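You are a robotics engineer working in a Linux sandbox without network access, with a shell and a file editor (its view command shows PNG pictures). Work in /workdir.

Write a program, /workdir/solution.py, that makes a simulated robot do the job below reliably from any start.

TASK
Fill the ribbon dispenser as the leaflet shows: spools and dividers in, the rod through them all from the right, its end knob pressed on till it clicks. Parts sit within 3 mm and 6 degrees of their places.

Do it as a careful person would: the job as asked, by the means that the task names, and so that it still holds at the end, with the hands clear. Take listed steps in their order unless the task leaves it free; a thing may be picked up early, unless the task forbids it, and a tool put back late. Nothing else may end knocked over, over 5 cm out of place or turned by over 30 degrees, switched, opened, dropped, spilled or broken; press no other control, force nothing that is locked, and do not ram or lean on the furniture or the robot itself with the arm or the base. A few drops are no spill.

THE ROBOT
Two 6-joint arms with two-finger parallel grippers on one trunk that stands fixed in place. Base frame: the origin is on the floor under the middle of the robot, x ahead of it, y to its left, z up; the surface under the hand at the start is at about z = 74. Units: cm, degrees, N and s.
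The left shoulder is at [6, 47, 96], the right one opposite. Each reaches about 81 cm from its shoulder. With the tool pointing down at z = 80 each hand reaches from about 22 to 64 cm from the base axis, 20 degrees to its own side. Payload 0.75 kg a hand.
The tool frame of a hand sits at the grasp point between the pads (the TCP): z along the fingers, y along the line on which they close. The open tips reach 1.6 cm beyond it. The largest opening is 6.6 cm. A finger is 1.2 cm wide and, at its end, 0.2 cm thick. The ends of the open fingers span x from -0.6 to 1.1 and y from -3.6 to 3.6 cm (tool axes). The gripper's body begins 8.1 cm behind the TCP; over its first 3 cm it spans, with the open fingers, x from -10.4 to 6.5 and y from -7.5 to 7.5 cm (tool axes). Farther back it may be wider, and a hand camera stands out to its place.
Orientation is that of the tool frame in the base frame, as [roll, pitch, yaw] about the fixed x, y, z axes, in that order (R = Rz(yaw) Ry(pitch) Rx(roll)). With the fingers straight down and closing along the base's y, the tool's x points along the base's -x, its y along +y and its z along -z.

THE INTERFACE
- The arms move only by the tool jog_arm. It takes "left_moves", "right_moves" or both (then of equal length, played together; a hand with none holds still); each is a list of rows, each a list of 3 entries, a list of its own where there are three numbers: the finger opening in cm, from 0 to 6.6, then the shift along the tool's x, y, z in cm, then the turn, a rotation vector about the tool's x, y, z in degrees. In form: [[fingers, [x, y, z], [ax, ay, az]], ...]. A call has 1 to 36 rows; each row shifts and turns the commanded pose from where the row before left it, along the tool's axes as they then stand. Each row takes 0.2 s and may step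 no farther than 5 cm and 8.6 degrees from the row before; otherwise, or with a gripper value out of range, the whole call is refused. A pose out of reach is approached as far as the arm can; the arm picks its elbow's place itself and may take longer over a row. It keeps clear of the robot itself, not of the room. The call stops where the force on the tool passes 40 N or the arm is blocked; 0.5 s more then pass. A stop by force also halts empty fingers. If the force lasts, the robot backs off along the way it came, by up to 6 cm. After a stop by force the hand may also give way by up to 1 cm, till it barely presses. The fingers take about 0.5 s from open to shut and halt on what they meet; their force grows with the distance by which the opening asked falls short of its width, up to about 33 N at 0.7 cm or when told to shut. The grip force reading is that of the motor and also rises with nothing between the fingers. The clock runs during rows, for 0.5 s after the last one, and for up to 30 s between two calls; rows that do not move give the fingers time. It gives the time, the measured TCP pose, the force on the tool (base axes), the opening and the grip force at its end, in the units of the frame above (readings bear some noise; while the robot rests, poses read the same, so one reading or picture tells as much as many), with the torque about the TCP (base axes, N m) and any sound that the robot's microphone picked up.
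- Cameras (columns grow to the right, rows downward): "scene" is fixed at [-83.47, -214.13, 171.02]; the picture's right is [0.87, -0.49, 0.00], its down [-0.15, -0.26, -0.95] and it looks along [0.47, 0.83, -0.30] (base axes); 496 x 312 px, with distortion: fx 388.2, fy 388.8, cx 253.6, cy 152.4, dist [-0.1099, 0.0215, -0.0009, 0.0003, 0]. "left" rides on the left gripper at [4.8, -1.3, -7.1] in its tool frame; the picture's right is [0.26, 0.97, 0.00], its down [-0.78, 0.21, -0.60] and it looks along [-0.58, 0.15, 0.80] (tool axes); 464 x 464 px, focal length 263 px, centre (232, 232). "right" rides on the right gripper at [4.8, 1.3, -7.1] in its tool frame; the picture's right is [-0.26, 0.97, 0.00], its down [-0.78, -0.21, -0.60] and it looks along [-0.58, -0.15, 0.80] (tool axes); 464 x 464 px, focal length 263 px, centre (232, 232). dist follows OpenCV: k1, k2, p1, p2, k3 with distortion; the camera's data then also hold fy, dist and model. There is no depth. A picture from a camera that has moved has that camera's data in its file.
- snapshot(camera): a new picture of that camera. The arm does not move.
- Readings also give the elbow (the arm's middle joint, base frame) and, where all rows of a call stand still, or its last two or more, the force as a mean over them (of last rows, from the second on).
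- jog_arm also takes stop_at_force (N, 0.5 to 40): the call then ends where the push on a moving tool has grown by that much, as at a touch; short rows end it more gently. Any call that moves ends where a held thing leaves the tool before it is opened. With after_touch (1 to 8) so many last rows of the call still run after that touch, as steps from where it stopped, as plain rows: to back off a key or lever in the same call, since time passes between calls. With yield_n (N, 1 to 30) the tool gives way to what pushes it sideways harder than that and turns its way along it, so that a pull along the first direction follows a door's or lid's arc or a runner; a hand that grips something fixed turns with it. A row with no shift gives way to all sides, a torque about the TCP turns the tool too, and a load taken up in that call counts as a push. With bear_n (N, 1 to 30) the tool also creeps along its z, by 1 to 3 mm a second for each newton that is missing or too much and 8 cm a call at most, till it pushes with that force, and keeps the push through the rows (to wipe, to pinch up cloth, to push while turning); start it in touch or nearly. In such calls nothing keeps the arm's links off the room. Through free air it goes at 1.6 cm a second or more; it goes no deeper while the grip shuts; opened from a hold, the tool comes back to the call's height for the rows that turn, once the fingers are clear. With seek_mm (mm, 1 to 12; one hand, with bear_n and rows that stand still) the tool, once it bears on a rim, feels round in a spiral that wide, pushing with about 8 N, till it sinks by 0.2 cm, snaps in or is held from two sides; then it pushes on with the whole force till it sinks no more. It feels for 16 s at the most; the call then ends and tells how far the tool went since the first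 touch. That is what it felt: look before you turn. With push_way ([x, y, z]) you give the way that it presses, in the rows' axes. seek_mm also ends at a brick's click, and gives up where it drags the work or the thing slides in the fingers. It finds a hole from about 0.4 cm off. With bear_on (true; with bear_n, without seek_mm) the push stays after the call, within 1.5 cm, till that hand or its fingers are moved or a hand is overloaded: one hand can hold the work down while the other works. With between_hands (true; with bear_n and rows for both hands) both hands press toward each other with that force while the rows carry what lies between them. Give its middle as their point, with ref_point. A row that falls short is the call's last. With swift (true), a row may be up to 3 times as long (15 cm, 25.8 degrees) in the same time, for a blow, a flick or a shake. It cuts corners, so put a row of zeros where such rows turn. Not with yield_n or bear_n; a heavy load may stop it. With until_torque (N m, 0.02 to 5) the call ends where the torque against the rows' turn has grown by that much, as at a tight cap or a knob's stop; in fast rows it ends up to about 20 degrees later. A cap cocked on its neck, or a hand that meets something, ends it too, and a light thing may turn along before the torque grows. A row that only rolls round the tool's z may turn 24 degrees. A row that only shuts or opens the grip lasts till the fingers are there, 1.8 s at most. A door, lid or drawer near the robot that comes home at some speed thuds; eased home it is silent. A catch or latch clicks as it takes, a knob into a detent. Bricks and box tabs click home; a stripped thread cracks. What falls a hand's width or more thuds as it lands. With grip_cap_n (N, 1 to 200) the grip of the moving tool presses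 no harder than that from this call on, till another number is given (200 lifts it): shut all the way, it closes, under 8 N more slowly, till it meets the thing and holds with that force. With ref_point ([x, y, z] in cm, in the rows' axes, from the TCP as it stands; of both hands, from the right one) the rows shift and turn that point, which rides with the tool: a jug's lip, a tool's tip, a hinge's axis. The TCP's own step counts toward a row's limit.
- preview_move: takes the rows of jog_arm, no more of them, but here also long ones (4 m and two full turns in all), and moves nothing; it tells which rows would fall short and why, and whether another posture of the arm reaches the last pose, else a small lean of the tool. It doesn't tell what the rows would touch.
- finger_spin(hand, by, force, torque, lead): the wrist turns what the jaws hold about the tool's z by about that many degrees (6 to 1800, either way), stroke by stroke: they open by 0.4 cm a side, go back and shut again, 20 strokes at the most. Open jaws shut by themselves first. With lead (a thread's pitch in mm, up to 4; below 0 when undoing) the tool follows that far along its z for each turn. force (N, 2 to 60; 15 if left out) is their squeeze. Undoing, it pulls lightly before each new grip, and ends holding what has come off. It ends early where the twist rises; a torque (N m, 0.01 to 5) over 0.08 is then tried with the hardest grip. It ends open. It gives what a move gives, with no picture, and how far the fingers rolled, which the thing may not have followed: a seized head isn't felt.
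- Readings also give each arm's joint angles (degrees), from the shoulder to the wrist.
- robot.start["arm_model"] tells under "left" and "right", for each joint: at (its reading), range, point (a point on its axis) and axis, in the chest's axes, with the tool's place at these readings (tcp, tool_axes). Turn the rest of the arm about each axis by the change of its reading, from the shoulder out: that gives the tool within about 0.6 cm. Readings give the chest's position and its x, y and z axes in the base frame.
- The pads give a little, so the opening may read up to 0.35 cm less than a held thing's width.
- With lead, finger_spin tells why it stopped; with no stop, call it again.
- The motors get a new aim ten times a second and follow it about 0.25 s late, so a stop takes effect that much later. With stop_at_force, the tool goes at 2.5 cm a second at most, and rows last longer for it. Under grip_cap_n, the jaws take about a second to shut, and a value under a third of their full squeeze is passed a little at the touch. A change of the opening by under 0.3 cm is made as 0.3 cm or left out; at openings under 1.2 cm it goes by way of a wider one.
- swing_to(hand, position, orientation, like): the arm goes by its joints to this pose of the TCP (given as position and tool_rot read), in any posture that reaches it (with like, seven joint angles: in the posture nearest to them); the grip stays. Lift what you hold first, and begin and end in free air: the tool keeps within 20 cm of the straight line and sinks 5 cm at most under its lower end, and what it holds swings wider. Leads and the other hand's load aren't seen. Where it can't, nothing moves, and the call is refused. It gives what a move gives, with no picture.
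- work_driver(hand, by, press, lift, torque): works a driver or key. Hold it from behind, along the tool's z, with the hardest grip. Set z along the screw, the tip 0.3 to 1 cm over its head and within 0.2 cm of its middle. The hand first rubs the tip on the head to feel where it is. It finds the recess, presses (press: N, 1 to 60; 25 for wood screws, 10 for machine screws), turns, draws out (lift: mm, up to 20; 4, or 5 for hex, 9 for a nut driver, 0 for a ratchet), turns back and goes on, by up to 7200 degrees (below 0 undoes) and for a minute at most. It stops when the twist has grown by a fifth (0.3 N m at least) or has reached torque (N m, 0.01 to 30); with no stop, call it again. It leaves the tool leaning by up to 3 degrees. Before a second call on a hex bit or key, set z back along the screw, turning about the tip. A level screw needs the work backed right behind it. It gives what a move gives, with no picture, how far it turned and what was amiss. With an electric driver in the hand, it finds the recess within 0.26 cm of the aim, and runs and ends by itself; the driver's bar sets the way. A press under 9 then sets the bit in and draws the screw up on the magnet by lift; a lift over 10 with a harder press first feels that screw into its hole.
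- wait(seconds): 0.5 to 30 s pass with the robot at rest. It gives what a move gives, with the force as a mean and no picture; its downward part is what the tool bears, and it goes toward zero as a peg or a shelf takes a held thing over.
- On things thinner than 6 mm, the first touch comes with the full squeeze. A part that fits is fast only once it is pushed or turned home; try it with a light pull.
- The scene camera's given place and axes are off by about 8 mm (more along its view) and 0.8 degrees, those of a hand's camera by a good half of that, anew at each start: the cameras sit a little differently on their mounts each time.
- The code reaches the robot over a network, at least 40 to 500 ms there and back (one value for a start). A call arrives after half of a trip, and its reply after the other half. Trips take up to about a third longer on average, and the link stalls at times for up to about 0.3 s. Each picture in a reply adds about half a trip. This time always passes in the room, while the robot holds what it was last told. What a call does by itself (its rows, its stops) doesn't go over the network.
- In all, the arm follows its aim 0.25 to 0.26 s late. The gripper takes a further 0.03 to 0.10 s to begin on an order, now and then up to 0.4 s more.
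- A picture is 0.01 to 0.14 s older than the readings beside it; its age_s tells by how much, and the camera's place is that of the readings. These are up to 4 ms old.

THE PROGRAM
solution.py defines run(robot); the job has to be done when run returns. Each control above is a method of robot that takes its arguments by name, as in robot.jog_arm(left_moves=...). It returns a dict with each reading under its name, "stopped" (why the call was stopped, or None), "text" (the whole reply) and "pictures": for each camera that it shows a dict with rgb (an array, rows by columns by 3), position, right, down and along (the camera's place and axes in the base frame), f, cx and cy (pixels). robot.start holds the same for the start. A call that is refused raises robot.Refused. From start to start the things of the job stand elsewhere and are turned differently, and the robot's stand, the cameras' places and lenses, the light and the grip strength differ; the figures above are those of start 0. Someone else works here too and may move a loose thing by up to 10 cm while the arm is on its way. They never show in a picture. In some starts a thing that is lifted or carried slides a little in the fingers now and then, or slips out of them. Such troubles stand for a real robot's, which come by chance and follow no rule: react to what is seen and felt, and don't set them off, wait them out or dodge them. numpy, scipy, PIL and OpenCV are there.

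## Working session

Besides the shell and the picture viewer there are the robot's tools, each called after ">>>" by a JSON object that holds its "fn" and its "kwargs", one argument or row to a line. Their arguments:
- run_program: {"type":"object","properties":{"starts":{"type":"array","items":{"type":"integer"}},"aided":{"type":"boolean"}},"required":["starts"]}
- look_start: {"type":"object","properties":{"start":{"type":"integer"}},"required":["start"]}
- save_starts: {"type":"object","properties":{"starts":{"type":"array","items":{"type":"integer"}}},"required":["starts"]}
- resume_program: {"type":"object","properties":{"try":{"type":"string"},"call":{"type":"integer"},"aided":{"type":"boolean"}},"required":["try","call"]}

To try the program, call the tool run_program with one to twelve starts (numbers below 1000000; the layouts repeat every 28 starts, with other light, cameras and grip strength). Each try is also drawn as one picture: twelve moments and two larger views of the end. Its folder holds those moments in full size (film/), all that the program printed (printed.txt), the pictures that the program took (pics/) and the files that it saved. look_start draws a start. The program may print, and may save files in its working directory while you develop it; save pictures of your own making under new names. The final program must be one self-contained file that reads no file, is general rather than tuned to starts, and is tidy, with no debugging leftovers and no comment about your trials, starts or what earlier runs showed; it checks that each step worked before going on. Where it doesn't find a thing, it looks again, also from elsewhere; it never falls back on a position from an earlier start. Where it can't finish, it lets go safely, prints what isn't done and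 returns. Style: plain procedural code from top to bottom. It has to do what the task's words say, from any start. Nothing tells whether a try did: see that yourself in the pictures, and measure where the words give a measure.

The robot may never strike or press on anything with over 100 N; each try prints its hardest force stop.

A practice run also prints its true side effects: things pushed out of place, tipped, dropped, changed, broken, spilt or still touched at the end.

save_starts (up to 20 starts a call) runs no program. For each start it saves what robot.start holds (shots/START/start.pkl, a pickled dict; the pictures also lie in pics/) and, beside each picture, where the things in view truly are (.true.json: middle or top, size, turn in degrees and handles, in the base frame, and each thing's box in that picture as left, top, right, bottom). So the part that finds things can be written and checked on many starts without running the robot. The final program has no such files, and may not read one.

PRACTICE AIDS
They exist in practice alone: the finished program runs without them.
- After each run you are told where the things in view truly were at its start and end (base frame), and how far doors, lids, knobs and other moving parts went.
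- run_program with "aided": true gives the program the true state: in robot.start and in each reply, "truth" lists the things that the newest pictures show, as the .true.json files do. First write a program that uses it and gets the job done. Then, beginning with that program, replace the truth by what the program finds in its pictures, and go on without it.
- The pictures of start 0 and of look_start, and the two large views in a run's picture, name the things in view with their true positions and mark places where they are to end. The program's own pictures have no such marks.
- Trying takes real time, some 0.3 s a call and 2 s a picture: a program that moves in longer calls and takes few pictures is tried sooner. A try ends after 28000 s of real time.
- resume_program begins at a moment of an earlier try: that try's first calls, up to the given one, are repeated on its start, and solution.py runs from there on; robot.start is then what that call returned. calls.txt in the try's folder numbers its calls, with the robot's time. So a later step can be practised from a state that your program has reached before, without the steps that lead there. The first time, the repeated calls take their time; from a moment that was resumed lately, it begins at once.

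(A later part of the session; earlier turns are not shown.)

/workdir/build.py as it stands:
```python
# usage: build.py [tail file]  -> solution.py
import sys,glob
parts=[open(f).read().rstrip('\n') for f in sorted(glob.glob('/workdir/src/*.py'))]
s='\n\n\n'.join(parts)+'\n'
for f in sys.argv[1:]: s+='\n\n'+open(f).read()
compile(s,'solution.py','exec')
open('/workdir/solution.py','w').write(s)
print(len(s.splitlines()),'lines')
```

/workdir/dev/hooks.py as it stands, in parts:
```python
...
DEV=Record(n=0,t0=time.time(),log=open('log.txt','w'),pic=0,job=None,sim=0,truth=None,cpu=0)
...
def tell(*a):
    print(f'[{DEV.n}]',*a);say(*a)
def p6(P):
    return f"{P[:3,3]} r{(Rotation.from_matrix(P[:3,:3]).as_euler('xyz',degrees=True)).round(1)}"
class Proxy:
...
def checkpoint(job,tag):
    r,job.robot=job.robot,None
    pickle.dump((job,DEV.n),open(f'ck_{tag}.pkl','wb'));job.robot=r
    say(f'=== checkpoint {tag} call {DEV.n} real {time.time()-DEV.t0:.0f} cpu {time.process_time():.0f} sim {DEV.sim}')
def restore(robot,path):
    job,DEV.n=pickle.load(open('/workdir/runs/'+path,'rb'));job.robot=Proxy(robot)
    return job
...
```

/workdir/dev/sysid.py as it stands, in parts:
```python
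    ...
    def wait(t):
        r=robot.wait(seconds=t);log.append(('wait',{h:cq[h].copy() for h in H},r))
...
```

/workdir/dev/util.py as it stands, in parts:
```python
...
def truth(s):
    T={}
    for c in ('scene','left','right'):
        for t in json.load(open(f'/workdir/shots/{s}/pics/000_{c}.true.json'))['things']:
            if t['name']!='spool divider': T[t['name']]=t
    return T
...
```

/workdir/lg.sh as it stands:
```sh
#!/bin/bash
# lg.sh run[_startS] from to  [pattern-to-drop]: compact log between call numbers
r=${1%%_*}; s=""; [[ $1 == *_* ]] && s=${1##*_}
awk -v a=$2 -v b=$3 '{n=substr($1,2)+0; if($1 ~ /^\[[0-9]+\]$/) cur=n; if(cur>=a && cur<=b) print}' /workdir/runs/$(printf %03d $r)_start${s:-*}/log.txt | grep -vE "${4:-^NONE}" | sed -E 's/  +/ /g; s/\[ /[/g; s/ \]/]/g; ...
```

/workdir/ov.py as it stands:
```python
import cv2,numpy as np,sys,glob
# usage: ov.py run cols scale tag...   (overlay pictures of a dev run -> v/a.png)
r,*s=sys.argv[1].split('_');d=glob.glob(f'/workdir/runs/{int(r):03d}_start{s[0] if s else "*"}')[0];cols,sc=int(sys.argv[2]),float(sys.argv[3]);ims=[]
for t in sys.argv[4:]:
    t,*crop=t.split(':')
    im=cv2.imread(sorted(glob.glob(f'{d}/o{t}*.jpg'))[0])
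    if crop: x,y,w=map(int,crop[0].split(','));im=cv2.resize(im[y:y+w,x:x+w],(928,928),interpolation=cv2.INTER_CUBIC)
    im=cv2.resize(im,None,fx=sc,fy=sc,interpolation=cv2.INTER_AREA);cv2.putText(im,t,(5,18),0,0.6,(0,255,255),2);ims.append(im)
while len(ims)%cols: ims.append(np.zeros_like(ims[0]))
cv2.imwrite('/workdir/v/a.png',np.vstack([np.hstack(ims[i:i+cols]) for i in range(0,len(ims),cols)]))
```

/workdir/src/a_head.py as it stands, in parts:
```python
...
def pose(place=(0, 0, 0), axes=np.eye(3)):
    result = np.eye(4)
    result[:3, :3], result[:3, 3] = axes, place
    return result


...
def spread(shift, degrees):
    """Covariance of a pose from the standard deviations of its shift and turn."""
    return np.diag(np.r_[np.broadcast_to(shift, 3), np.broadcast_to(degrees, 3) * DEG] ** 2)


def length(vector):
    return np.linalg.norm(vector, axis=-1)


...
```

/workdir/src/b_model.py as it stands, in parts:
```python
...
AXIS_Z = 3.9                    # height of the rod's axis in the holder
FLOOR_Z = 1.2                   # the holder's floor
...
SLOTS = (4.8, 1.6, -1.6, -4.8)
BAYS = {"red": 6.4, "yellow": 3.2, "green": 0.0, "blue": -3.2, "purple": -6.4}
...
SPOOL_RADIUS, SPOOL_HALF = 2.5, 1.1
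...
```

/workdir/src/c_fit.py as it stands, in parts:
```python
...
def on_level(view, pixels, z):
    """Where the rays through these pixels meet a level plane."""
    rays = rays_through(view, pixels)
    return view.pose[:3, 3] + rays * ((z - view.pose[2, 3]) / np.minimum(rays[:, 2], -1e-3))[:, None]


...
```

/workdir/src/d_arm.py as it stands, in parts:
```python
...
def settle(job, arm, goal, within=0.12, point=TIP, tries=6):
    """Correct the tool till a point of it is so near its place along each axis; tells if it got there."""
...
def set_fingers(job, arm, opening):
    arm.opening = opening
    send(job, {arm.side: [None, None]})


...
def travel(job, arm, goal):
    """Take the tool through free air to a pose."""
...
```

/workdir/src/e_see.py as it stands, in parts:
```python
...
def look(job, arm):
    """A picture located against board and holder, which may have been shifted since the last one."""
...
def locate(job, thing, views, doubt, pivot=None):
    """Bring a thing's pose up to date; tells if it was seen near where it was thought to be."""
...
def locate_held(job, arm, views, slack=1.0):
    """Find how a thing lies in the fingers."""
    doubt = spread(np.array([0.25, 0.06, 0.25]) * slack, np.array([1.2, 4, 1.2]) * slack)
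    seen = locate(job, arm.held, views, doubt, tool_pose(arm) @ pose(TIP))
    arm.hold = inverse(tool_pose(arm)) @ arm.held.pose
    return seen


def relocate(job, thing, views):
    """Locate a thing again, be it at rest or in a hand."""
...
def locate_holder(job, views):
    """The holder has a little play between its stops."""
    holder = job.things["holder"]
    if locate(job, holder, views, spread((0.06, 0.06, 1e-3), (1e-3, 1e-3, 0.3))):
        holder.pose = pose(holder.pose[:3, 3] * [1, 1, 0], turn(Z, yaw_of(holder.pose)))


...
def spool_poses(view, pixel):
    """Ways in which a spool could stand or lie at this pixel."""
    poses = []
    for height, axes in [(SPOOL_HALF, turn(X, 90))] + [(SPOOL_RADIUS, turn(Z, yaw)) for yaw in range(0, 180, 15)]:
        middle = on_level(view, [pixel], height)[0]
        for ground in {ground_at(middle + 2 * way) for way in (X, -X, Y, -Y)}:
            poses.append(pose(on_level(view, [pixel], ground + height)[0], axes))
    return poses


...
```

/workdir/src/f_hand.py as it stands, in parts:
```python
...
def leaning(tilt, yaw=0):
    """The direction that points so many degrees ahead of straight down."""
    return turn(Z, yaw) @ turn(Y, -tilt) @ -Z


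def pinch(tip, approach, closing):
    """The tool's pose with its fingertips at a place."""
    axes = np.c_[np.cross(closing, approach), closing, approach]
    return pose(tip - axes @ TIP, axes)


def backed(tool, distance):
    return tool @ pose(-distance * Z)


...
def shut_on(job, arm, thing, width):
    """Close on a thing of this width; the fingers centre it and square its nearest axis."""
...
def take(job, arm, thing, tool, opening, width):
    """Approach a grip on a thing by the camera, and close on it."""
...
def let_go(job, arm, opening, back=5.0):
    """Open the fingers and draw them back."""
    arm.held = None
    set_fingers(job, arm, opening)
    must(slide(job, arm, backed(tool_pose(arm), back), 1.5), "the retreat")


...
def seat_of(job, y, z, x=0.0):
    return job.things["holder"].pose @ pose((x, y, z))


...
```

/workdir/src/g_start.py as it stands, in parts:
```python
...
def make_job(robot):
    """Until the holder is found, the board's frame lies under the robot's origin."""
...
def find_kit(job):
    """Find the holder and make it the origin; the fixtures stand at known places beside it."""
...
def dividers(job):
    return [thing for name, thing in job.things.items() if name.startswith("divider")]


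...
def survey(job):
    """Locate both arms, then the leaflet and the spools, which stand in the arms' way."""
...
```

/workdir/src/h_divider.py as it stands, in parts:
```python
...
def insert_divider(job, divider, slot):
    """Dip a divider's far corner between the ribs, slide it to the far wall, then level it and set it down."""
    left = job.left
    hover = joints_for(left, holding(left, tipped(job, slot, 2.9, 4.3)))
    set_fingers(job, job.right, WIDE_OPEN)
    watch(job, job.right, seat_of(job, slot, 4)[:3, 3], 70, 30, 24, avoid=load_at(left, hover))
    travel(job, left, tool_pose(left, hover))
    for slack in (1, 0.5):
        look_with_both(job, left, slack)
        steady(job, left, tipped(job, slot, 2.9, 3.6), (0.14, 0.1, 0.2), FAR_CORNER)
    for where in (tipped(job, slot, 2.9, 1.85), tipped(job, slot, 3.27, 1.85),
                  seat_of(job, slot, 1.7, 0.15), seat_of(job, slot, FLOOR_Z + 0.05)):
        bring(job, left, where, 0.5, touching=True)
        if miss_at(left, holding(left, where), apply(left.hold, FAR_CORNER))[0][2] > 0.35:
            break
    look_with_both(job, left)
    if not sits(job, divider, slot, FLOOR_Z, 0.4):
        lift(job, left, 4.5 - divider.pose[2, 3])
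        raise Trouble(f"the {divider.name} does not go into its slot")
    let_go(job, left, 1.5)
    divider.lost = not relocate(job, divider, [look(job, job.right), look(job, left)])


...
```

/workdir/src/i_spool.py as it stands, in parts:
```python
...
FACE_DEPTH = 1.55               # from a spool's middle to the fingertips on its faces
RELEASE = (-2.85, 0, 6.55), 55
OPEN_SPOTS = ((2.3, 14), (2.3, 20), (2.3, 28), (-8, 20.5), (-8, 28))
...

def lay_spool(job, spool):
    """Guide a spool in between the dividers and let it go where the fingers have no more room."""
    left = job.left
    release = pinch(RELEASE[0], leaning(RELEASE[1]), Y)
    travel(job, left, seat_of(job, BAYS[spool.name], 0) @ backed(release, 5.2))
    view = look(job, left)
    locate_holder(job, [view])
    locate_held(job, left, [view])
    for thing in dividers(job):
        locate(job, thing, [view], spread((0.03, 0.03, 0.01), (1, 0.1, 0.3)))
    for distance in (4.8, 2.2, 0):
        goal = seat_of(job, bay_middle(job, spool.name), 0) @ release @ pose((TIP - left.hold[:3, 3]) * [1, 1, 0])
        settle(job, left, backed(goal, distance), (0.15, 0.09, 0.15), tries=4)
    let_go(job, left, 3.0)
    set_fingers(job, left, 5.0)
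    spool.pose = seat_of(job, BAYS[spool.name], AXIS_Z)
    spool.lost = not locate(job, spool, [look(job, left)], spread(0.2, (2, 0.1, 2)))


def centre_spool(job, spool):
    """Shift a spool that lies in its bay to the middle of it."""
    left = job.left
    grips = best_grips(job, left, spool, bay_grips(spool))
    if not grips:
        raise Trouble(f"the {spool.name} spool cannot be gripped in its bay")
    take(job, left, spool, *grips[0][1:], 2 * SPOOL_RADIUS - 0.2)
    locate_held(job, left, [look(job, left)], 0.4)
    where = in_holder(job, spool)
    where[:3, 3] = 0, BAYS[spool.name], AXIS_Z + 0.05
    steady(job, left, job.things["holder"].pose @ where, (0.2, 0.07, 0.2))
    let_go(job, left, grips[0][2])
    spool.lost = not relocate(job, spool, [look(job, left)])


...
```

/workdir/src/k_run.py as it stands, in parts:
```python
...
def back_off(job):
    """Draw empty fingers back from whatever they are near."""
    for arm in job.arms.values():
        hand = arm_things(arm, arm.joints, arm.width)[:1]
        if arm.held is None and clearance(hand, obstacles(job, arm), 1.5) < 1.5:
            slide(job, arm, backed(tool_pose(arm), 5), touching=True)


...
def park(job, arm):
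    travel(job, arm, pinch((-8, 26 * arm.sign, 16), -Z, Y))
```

```bash
cd /workdir && python3 ov.py 18_30 3 0.55 135l 137l 139l 261l 269l; ./lg.sh 18_32 176 215 "locate holder|move" | cut -c1-170;  ./lg.sh 18_32 350 366 "locate holder|move" | cut -c1-170
```

```text
[176] left 2 rows w0.32 gf33.2 F[2.1, -4.2, -2.2] 
[177] left 2 rows w0.32 gf32.9 F[2.6, -3.5, -2.2] 
[178] left 2 rows w0.32 gf33.0 F[2.2, -3.6, -3.2] 
[179] left 2 rows w0.32 gf32.5 F[1.9, -4.2, -2.2] 
[180] look 180r share 0.79 sup 382 step [0. -0.02 0.03] [0.02 -0.02 0.02] tool [-2.08 -19.05 15.23] r[179.8 40.5 -95.3]
[181] look 181l share 0.81 sup 279 step [-0. 0.01 -0.03] [0.03 0.01 -0.] tool [-1.04 -4.84 10.92] r[179.7 42.9 179.4]
[181] locate divider 4 True share 0.75 sup 153 step [0.02 -0. 0.01] [0.03 0.31 -0.01] -> [-0.12 -4.84 3.89] r[0.1 8.2 -0.3]
[182] left 7 rows w0.32 gf33.0 F[-0.8, -0.5, 1.7] 
[183] left 2 rows w0.32 gf33.3 F[-5.5, 5.9, 1.8] 
[184] left 6 rows w0.32 gf33.2 F[-0.3, -0.1, 1.3] 
[185] left 2 rows w0.32 gf33.0 F[-1.7, 3.9, 2.2] 
[186] look 186r share 0.78 sup 371 step [0.01 -0.01 0.02] [-0.01 -0. 0.06] tool [-2.08 -19.1 15.31] r[179.9 40.5 -95.3]
[187] look 187l share 0.79 sup 315 step [-0.02 -0.01 -0.] [0.01 -0.01 -0.04] tool [-1.84 -4.8 8.28] r[180. 51.2 179.7]
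[187] locate divider 4 True share 0.73 sup 108 step [0.01 0.01 -0.03] [-0.09 0.2 0.13] -> [0.04 -4.79 1.47] r[0. 0.1 -0.2]
[188] left 2 rows w1.51 gf0.0 F[-0.8, 3.2, 1.3] 
[189] left 7 rows w1.51 gf0.1 F[1.4, -4.4, -2.7] 
[190] look 190r share 0.79 sup 402 step [0.01 -0.01 0.02] [-0.01 -0.01 0.04] tool [-2.08 -19.12 15.35] r[180. 40.6 -95.2]
[191] look 191l share 0.78 sup 459 step [-0.04 -0. -0.01] [-0.03 -0.02 -0.01] tool [-5.74 -4.72 11.33] r[179.7 51. 179.6]
[191] locate divider 4 True share 0.66 sup 141 step [0.02 -0.01 -0.01] [-0.08 0.22 0.2] -> [0.04 -4.81 1.46] r[-0. 0.3 0.]
[191] Trouble: the divider 4 does not sit in its slot
[191] === checkpoint t191 call 191 real 230 cpu 52 sim 403.2
[192] left 32 rows w1.51 gf0.0 F[3.2, -2.3, -0.1] 
[193] right 2 rows w1.86 gf0.0 F[-0.4, 0.2, -1.1] 
[194] right 29 rows w1.86 gf0.1 F[-1.3, -6.5, 1.1] 
[195] look 195r share 0.75 sup 506 step [-0.01 -0.08 -0.05] [0.02 0.01 0.05] tool [-5.9 -4.64 12.13] r[178.5 50.6 178.5]
[195] locate divider 4 True share 0.76 sup 114 step [-0.11 -0. -0.01] [0.21 0.07 -0.13] -> [-0.07 -4.8 1.45] r[0.2 0.4 -0.1]
[196] right 7 rows w1.86 gf0.1 F[-3.0, -7.2, 0.8] 
[197] look 197r share 0.76 sup 450 step [-0.02 -0.07 -0.05] [0. -0.01 0.03] tool [-3.57 -4.58 9.73] r[179. 50. 178.7]
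[197] locate divider 4 True share 0.76 sup 113 step [-0.12 0.03 -0.02] [-0.07 0.12 -0.16] -> [-0.2 -4.77 1.43] r[0.1 0.5 -0.3]
[198] right 6 rows w1.86 gf0.0 F[-3.1, -6.1, 1.9] 
[199] right 2 rows w0.32 gf33.3 F[-3.9, -5.3, 1.8] 
[200] right 7 rows w0.32 gf33.1 F[2.4, 7.7, -2.6] 
[201] right 34 rows w0.32 gf32.5 F[3.6, 5.9, -0.7] 
[202] right 9 rows w0.32 gf32.9 F[0.2, 0.2, 1.0] 
[203] look 203l share 0.76 sup 342 step [0.02 0.02 0.02] [0.03 0.04 -0.] tool [-8.41 7.81 18.63] r[178.9 50.3 89.6]
[204] look 204r share 0.73 sup 224 step [0.01 -0.02 -0.02] [-0.01 -0.02 -0.03] tool [-8.28 -3.54 11.68] r[-179.6 50.6 -90.]
[204] locate divider 4 True share 0.74 sup 175 step [-0. -0. 0.3] [0.05 -0.78 0.16] -> [-8.25 -1.49 4.92] r[-0.2 -1. 89.5]
[205] left 2 rows w1.91 gf0.0 F[1.5, -0.2, -0.6] 
[206] left 6 rows w1.91 gf0.0 F[-2.1, 2.8, 0.3] 
[207] look 207l share 0.77 sup 308 step [0.01 0.01 0.01] [-0. 0.03 -0.04] tool [-8.16 4.47 15.31] r[179.1 49. 88.7]
[207] locate divider 4 True share 0.77 sup 93 step [-0.04 -0.05 0.07] [0.23 0.37 -0.08] -> [-8.34 -1.52 4.82] r[-0.2 -0.5 89.4]
[208] left 7 rows w1.91 gf0.0 F[-2.3, 1.8, 1.3] 
[209] look 209l share 0.78 sup 299 step [0. 0.01 0.01] [-0.02 -0.01 -0.04] tool [-8.26 2.26 13.] r[179.2 49.3 88.9]
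[209] locate divider 4 True share 0.82 sup 108 step [-0. -0. 0.01] [-0.28 0.15 0.01] -> [-8.38 -1.57 4.74] r[-0. -0.2 89.6]
[210] left 6 rows w1.91 gf0.0 F[-2.8, 2.4, 2.2] 
[211] left 2 rows w0.32 gf33.1 F[-3.4, 3.1, 0.7] 
[212] right 2 rows w1.91 gf0.0 F[-1.1, -0.9, 1.3] 
[213] right 8 rows w1.91 gf0.0 F[3.3, 4.7, -3.0] 
[214] right 2 rows w6.61 gf0.0 F[2.5, 2.7, -3.4] 
[215] right 8 rows w6.61 gf0.0 F[2.6, 4.1, -2.7] 
[350] look 350l share 0.72 sup 228 step [0.01 0.02 -0.01] [-0.05 0.05 0.] tool [2.51 19.95 11.11] r[179.8 9.1 -69.8]
[350] locate purple True share 0.74 sup 129 step [-0.01 -0.11 0.02] [-0.23 0.68 -0.57] -> [1.89 21.48 2.53] r[-0.1 0. 109.8]
[351] left 7 rows w3.83 gf0.0 F[-0.8, 0.6, 1.3] 
[352] look 352l share 0.72 sup 169 step [0.01 -0.01 -0.02] [0.01 0.05 -0.01] tool [2.28 20.87 8.15] r[179.6 10.1 -71.]
[352] locate purple True share 0.66 sup 126 step [0.01 -0.06 0.02] [-0.12 0.34 0.3] -> [1.9 21.42 2.55] r[0.2 0. 110.1]
[353] left 6 rows w3.83 gf0.1 F[0.1, -1.3, 0.9] 
[354] left 2 rows w2.12 gf32.4 F[-0.6, -0.8, 4.2] 
[355] left 6 rows w2.12 gf33.3 F[0.0, -0.3, -3.0] 
[356] left 34 rows w0.0 gf24.5 F[0.5, -0.5, 1.3] stopped in row 14 (left hand): the held thing left the tool; the commanded pose is now the measured one ['heard: thud', '
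[356] Trouble: the purple slipped out of the left hand
[356] === checkpoint t356 call 356 real 430 cpu 92 sim 771.6
[357] left 2 rows w6.58 gf0.0 F[0.8, -0.8, 0.2] 
[358] left 21 rows w6.58 gf0.1 F[2.7, -4.4, 1.0] 
[359] look 359l share 0.79 sup 661 step [-0. 0.01 -0.01] [-0.04 -0.03 -0.07] tool [-8.75 17.48 25.3] r[-179.6 10.2 165.2]
[359] find_spool purple True [7.17 19.68 1.07] r[89.1 0.5 0.1]
[360] left 2 rows w6.58 gf0.0 F[1.4, -1.5, 0.5] 
[361] left 23 rows w6.58 gf0.1 F[-3.7, -0.2, 1.9] 
[362] look 362l share 0.63 sup 227 step [0. -0.01 0.03] [-0.02 -0.01 -0.02] tool [7.19 24.39 4.93] r[-179.6 55.6 90.1]
[362] locate purple True share 0.63 sup 182 step [-0.41 -0.16 0.4] [-8.55 3.22 -4.42] -> [6.76 19.51 1.47] r[80.4 3.3 -4.6]
[363] left 6 rows w6.58 gf0.0 F[-3.3, 0.5, 1.5] 
[364] look 364l share 0.63 sup 141 step [0.02 0.02 0.03] [0.01 -0.02 -0.04] tool [7.21 22.33 3.4] r[-173.9 63.6 90.9]
[364] locate purple True share 0.57 sup 147 step [-0.02 0. 0.02] [0.39 0.51 3.63] -> [6.75 19.51 1.49] r[80.6 3.3 -4.2]
[365] left 6 rows w6.58 gf0.0 F[1.9, 1.9, 2.9] 
[366] left 2 rows w6.58 gf0.1 F[-2.3, 0.5, 4.0] 
```

View /workdir/v/a.png

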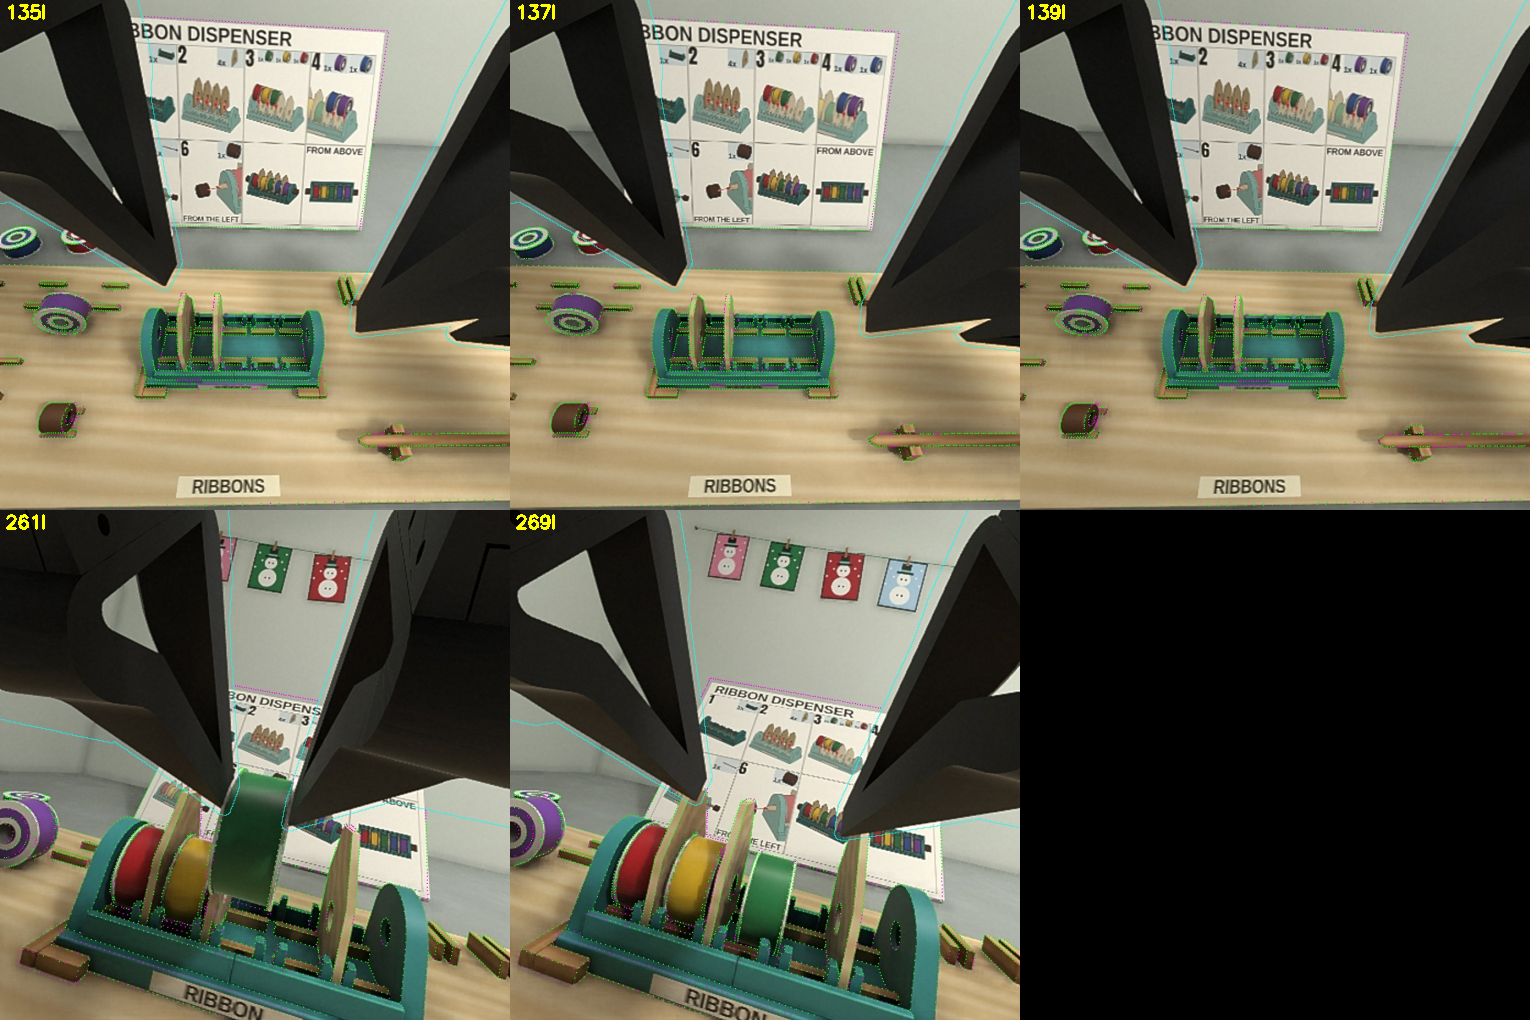

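View /workdir/runs/018_start30/film.png

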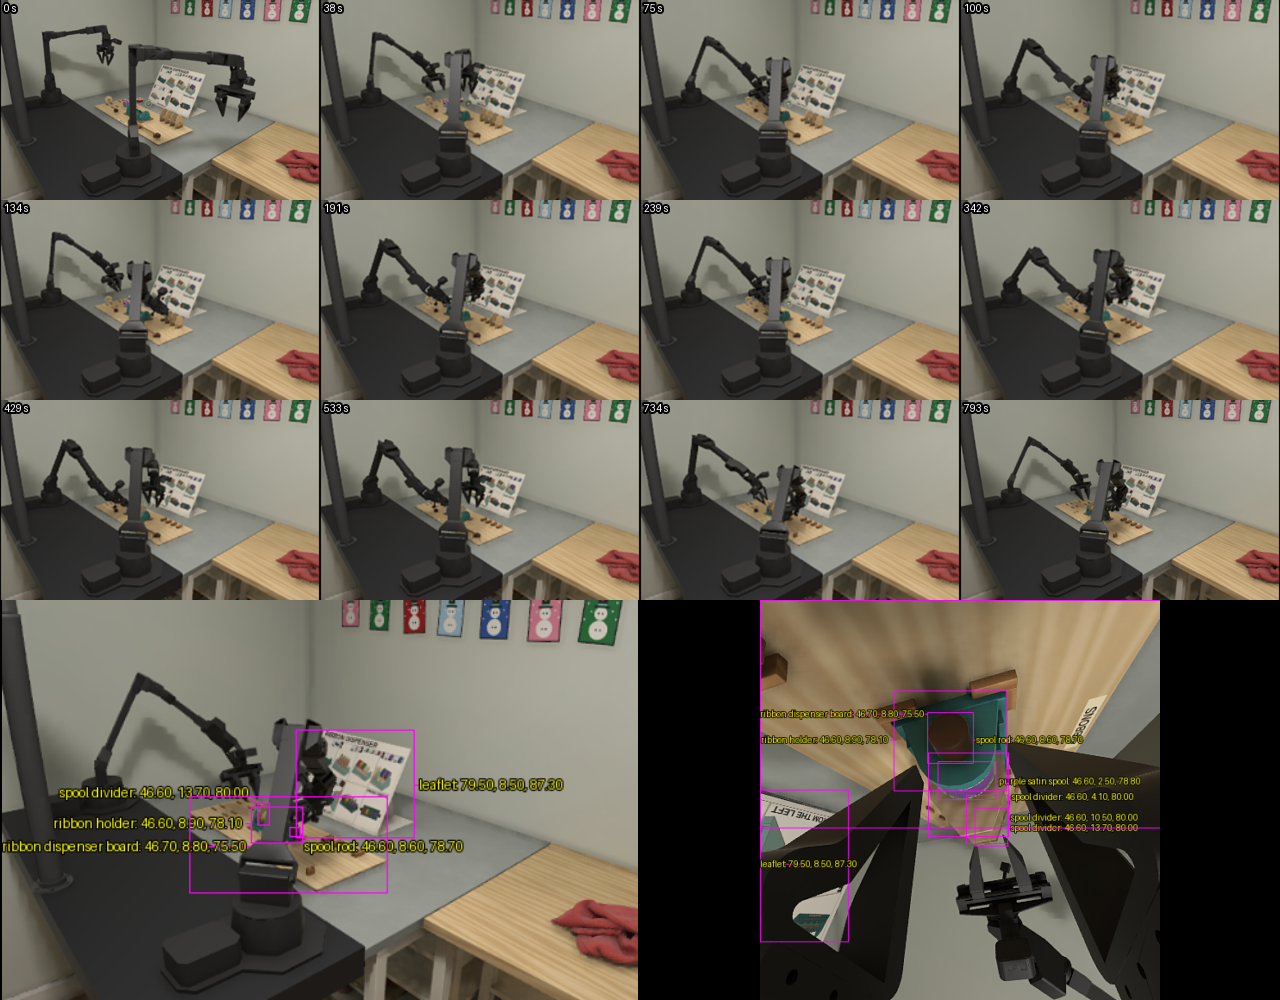

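```bash
cd /workdir && cat > dev/res.py <<'E'
def run(robot):
    job=restore(robot,'018_start30/ck_t132.pkl')
    try:
        def tr():
            tell([(t['centre'],t['yaw'],t['tilt']) for t in (DEV.truth['things'] if isinstance(DEV.truth,dict) else DEV.truth) if t['name']=='spool divider'])
        look(job,job.right);tr();look(job,job.left);tr();job.robot.snapshot(camera='scene');tr()
        set_fingers(job,job.left,6.6)
        look(job,job.right);tr()
        travel(job,job.left,pinch((-12,5,26),-Z,Y));look(job,job.left);tr()
        travel(job,job.right,pinch((-10,-20,26),-Z,Y));look(job,job.right);tr()
    except Exception:
        tell(traceback.format_exc()[-900:])
E
python3 build.py dev/hooks.py dev/res.py
```

```text
1766 lines
```

>>> {"fn": "resume_program", "kwargs": {
  "try": "018_start30",
  "call": 132,
  "aided": true
}}

```text
start 30: the program ran to its end; ended at 270 s after 9 calls; force stops 0; side effects: ribbon divider is still touched; picture: runs/019_start30/film.png
truly, at the start (base frame, cm): red satin spool middle [65.4, 33.0, 75.1], turned -35.0 degrees; yellow satin spool middle [45.2, 43.9, 77.4], turned 69.0 degrees; green satin spool middle [64.6, 21.3, 76.5], turned 57.0 degrees; blue satin spool middle [64.1, 41.5, 75.1], turned -175.0 degrees; purple satin spool middle [49.9, 27.9, 77.4], turned -174.0 degrees; spool divider middle [55.5, -6.2, 78.8], turned -90.0 degrees; spool divider middle [55.5, -10.7, 78.8], turned -90.0 degrees; spool divider middle [55.5, -15.2, 78.8], turned -90.0 degrees; spool divider middle [55.5, -19.7, 78.8], turned -90.0 degrees; spool rod middle [37.6, -12.8, 76.9], turned -180.0 degrees; end knob middle [39.7, 24.3, 76.3], turned -90.0 degrees; ribbon holder middle [46.7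, 8.8, 78.1], turned -90.0 degrees; ribbon dispenser board middle [46.7, 8.8, 75.5], turned -90.0 degrees
truly, at the end (base frame, cm): red satin spool middle [65.4, 33.0, 75.1], turned -35.0 degrees; yellow satin spool middle [45.2, 43.9, 77.4], turned 69.0 degrees; green satin spool middle [64.6, 21.3, 76.5], turned 57.0 degrees; purple satin spool middle [49.9, 27.9, 77.4], turned -174.0 degrees; spool divider middle [46.7, 13.5, 80.0], turned 90.0 degrees; spool divider middle [46.8, 10.4, 80.0], turned 90.0 degrees; spool divider middle [55.5, -19.7, 78.8], turned -90.0 degrees; spool rod middle [37.6, -12.8, 76.9], turned -180.0 degrees; end knob middle [39.7, 24.3, 76.3], turned -90.0 degrees; ribbon holder middle [46.8, 8.8, 78.1], turned -90.0 degrees; ribbon dispenser board middle [46.7, 8.8, 75.5], turned -90.0 degrees
[133] [([46.7, 13.5, 80.0], 90.0, 0), ([46.8, 10.4, 80.0], 90.0, 0), ([20.1, 7.4, 72.7], 88.0, 55), ([55.5, -19.7, 78.8], -90.0, 0)]
[134] [([46.7, 13.5, 80.0], 90.0, 0), ([46.8, 10.4, 80.0], 90.0, 0), ([11.1, 4.1, 14.1], -155.0, 91), ([55.5, -19.7, 78.8], -90.0, 0)]
[135] [([46.7, 13.5, 80.0], 90.0, 0), ([46.8, 10.4, 80.0], 90.0, 0), ([11.2, 4.1, 14.2], 120.0, 90), ([55.5, -19.7, 78.8], -90.0, 0)]
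[137] [([46.7, 13.5, 80.0], 90.0, 0), ([46.8, 10.4, 80.0], 90.0, 0), ([55.5, -19.7, 78.8], -90.0, 0)]
[139] [([46.7, 13.5, 80.0], 90.0, 0), ([46.8, 10.4, 80.0], 90.0, 0), ([55.5, -19.7, 78.8], -90.0, 0)]
[141] [([46.7, 13.5, 80.0], 90.0, 0), ([46.8, 10.4, 80.0], 90.0, 0), ([55.5, -19.7, 78.8], -90.0, 0)]
```

```bash
cd /workdir && python3 ov.py 18_32 2 0.8 191l:300,400,400 190r:300,400,400; grep -h -A7 "move left.*load.* r\[.*\]" runs/018_*/log.txt >/dev/null; for s in 29 30 32 33; do ./lg.sh 18_$s 19 200 | grep -B14 "checkpoint div\|Trouble" | grep "locate divider\|locate holder" | cut -c1-150; done | awk '{print $1,$3,$4,$(NF-5),$(NF-4),$(NF-3),$(NF-2),$(NF-1),$NF}' | head -60; ./lg.sh 18_32 181 186 | grep move
```

```text
[58] holder True [0.01 0.01 -0.] r[-0. -0. 0.]
[58] divider 1 [0.01 4.85 1.3] r[0.2 0.2 -0.2]
[62] divider 1 [0.04 4.85 1.25] r[-0. 0.3 -0.1]
[101] holder True [0.03 0.02 -0.] r[-0. -0. 0.]
[101] divider 2 [0.03 1.59 1.33] r[0.4 0.3 -0.3]
[105] divider 2 [0.03 1.62 1.29] r[0. 0.5 -0.4]
[144] holder True [0.05 0.04 0.] r[-0. -0. -0.]
[144] divider 3 [0.05 -1.61 1.41] r[0.3 0.2 -0.1]
[148] divider 3 [0.02 -1.59 1.39] r[0. 0.1 0.1]
[189] holder True [0.05 0.06 -0.] r[0. -0. -0.]
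[189] divider 4 [-0.02 -4.71 1.34] r[-0.3 0.1 -0.2]
[193] divider 4 [0.04 -4.73 1.33] r[-0. 0.2 -0.1]
[58] holder True [0. 0.01 -0.] r[0. 0. -0.]
[58] divider 1 [-0.06 4.77 1.37] r[0.1 0.2 -0.2]
[62] divider 1 [-0.08 4.77 1.32] r[0. 0.3 -0.3]
[101] holder True [0.02 0. -0.] r[0. -0. -0.1]
[101] divider 2 [0.03 1.64 1.3] r[-0. -0.1 -0.1]
[105] divider 2 [0.05 1.64 1.27] r[-0. -0. -0.1]
[124] divider 3 [-8.68 -1.99 4.78] r[0.3 0.1 90.1]
[178] holder True [0.04 0. -0.] r[0. 0. -0.1]
[178] divider 4 [0.05 -4.82 1.32] r[0.1 -0.6 -0.3]
[182] divider 4 [0.01 -4.8 1.3] r[0.1 -0.6 -0.4]
[57] holder True [0.01 0.01 -0.] r[0. 0. -0.1]
[57] divider 1 [-0.01 4.85 1.31] r[0.3 0.8 -0.3]
[61] divider 1 [-0. 4.85 1.27] r[0. 0.8 -0.2]
[99] holder True [0.04 0.02 -0.] r[-0. -0. -0.]
[99] divider 2 [0.04 1.57 1.23] r[0.3 0. -0.1]
[103] divider 2 [0.03 1.57 1.21] r[-0.1 0. -0.3]
[142] holder True [0.05 0.01 -0.] r[0. -0. -0.]
[142] divider 3 [-0.07 -1.54 1.23] r[0.3 0.5 -0.]
[146] divider 3 [-0.06 -1.55 1.23] r[-0. 0.5 -0.1]
[187] holder True [0.06 0.02 -0.] r[0. 0. -0.]
[187] divider 4 [0.04 -4.79 1.47] r[0. 0.1 -0.2]
[191] divider 4 [0.04 -4.81 1.46] r[-0. 0.3 0.]
[60] holder True [0.01 0.02 -0.] r[-0. 0. -0.2]
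[60] divider 1 [0.04 4.82 1.26] r[0. -0.1 -0.1]
[64] divider 1 [0.02 4.83 1.25] r[-0. -0. -0.2]
[103] holder True [0.04 0.03 0.] r[0. 0. -0.1]
[103] divider 2 [0.04 1.67 1.34] r[0.3 0.3 -0.4]
[107] divider 2 [0.05 1.67 1.31] r[0.1 0.2 -0.2]
[144] holder True [0.06 0.03 0.] r[0. 0. -0.]
[144] divider 3 [0.08 -1.51 1.25] r[0.2 0.1 -0.1]
[148] divider 3 [0.06 -1.53 1.22] r[0.1 0. -0.1]
[188] holder True [0.07 0.05 -0.] r[0. 0. -0.1]
[188] divider 4 [0.05 -4.73 1.37] r[0.1 0.1 -0.1]
[192] divider 4 [0. -4.76 1.36] r[0.2 -0.1 -0.2]
[182] move left miss [-0.01 -0.03 -0.01] 0.3 tip [-0.23 -4.81 7.9] load [-0.16 -4.82 2.27] r[-0.1 8.3 -0.2]
[183] move left miss [-0.22 -0.1 0.03] 0.4 tip [-0.07 -4.88 7.94] load [0.03 -4.87 2.31] r[0.1 8. -0.4]
[184] move left miss [-0.12 -0.04 0.13] 0.3 tip [-0.8 -4.83 7.39] load [0.08 -4.85 1.83] r[-0.2 -0. -0.3]
[185] move left miss [0.04 0.02 0.28] 0.2 tip [-0.79 -4.76 7.09] load [0.1 -4.78 1.53] r[-0.2 -0.1 -0.1]
```

View /workdir/v/a.png

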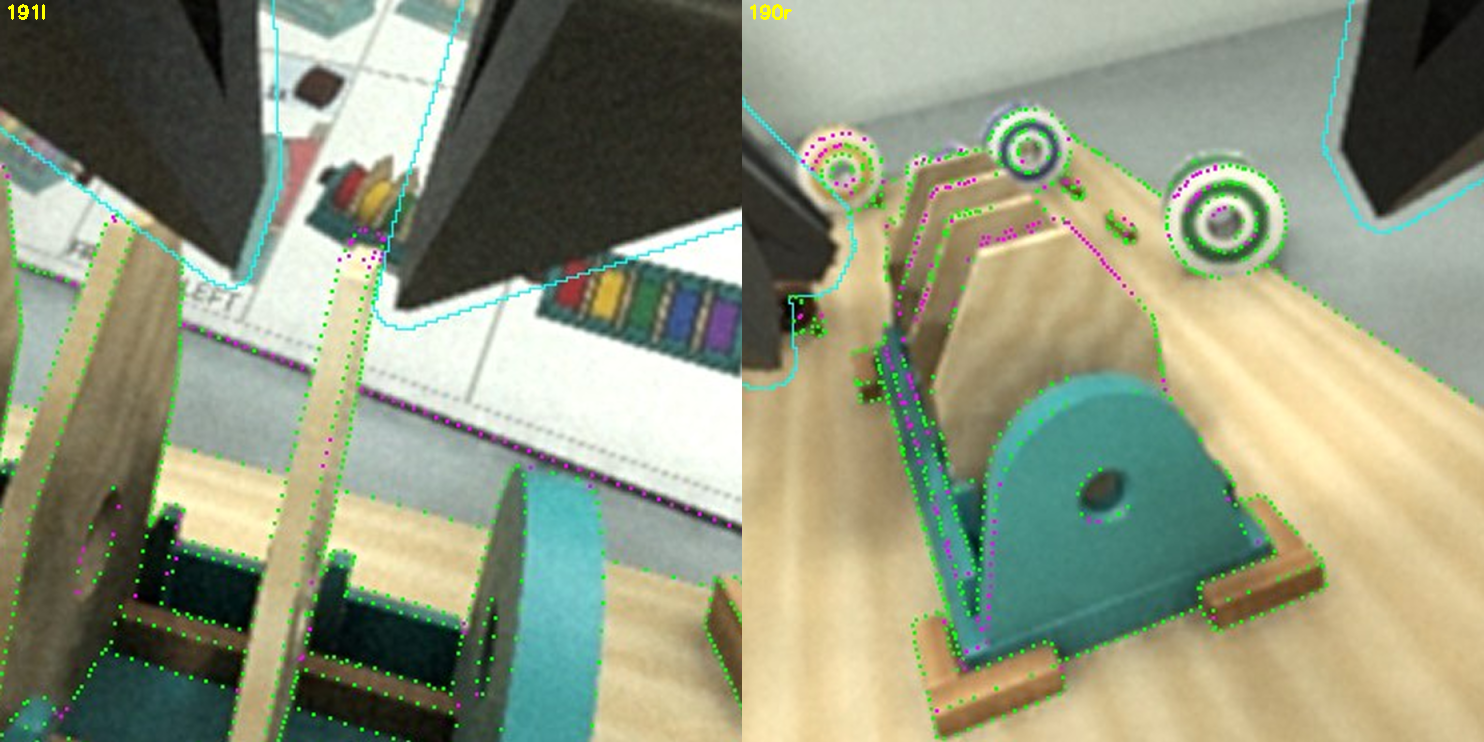

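```bash
cd /workdir && python3 - <<'E'
def sub(f,a,b,n=1):
    s=open(f).read();assert a in s,(f,a);open(f,'w').write(s.replace(a,b,n))
sub('src/h_divider.py','seat_of(job, slot, FLOOR_Z + 0.05)):','seat_of(job, slot, FLOOR_Z - 0.05)):')
sub('src/h_divider.py','[0][2] > 0.35:','[0][2] > 0.35 and where[2, 3] > FLOOR_Z:')
sub('src/h_divider.py',' and where[2, 3] > FLOOR_Z:',':')
sub('src/h_divider.py','''    divider.lost = not relocate(job, divider, [look(job, job.right), look(job, left)])
''','''    divider.pose = seat_of(job, slot, FLOOR_Z)
    divider.lost = not locate(job, divider, [look(job, job.right), look(job, left)], spread(0.15, 1.5))
''')
sub('src/i_spool.py','''    take(job, left, spool, *grips[0][1:], 2 * SPOOL_RADIUS - 0.2)
    locate_held(job, left, [look(job, left)], 0.4)
''','''    _, tool, opening = grips[0]
    set_fingers(job, left, opening)
    travel(job, left, backed(tool, 5.5))
    for distance in (2.4, 0):
        look(job, left)
        settle(job, left, backed(tool, distance), 0.16)
    shut_on(job, left, spool, 2 * SPOOL_RADIUS - 0.2)
''')
sub('src/i_spool.py','''    let_go(job, left, grips[0][2])
    spool.lost = not relocate(job, spool, [look(job, left)])
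''','''    let_go(job, left, opening)
    travel(job, left, seat_of(job, BAYS[spool.name], 0) @ backed(RELEASE, 6))
    check_bay(job, spool)
''')
sub('src/i_spool.py','RELEASE = (-2.85, 0, 6.55), 55','RELEASE = pinch((-2.85, 0, 6.55), leaning(55), Y)')
sub('src/i_spool.py','''    release = pinch(RELEASE[0], leaning(RELEASE[1]), Y)
''','')
sub('src/i_spool.py','backed(release, 5.2)','backed(RELEASE, 5.2)')
sub('src/i_spool.py','@ release @','@ RELEASE @')
sub('src/i_spool.py','''    spool.pose = seat_of(job, BAYS[spool.name], AXIS_Z)
    spool.lost = not locate(job, spool, [look(job, left)], spread(0.2, (2, 0.1, 2)))
''','''    check_bay(job, spool)
''')
sub('src/i_spool.py','''def lay_spool(''','''def check_bay(job, spool):
    """Find where in its bay a spool lies; it counts as lost if it is not there."""
    view = look(job, job.left)
    locate_holder(job, [view])
    spool.pose = seat_of(job, BAYS[spool.name], AXIS_Z)
    spool.lost = not locate(job, spool, [view], spread((0.1, 0.2, 0.1), (2, 0.1, 2)))


def lay_spool(''')
sub('src/e_see.py','''    poses = []
    for height, axes''','''    poses = [pose((0, y, AXIS_Z)) for y in BAYS.values() if length(on_level(view, [pixel], 5)[0] - (0, y, 5)) < 3.5]
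    for height, axes''')
E
cat > dev/main.py <<'E'
def truths(name):
    key={'div':'spool divider','rod':'spool rod','kno':'end knob'}.get(name[:3],name+' satin spool')
    T=DEV.truth and (DEV.truth['things'] if isinstance(DEV.truth,dict) else DEV.truth) or []
    H=[t['centre'] for t in T if t['name']=='ribbon dispenser board']
    if H: DEV.O=np.array(H[0])*[1,1,0]+[0,0,74.9]
    return [(np.round(t['centre']-DEV.O,1).tolist(),t['yaw'],t['tilt']) for t in T if t['name']==key and not (name[:3]=='div' and t['tilt']==0)]
def attempt(job, step, *arguments):
    for tries_left in range(3, -1, -1):
        try:
            return step(job, *arguments)
        except Trouble as trouble:
            checkpoint(job,f't{DEV.n}');th=arguments[0]
            tell("Trouble:", trouble, p6(th.pose) if isinstance(trouble,Dropped) else '')
            if isinstance(trouble,Dropped) and DEV.truth:
                job.robot.wait(seconds=2)
                for c in ('left','right','scene'):
                    job.robot.snapshot(camera=c)
                    if truths(th.name): tell('   truth',truths(th.name));break
            if not tries_left or 'not to be seen' in str(trouble):
                return 'failed'
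            back_off(job)
def run(robot):
    job=make_job(Proxy(robot))
    try:
        find_kit(job);survey(job);checkpoint(job,'survey');truths('rod')
        for n,d in enumerate(dividers(job)):
            attempt(job,place_divider,d,SLOTS[n]);checkpoint(job,f'div{n}')
        park(job,job.right)
        for c in BAYS:
            attempt(job,place_spool,job.things[c]);checkpoint(job,c)
        attempt(job,insert_rod,job.things['rod']);checkpoint(job,'rod')
        attempt(job,press_knob,job.things['knob']);checkpoint(job,'knob')
        tell('clicked',job.clicked,DEV.n,'calls')
    except Exception:
        tell(traceback.format_exc()[-900:])
E
python3 build.py dev/hooks.py dev/main.py
```

```text
1802 lines
```

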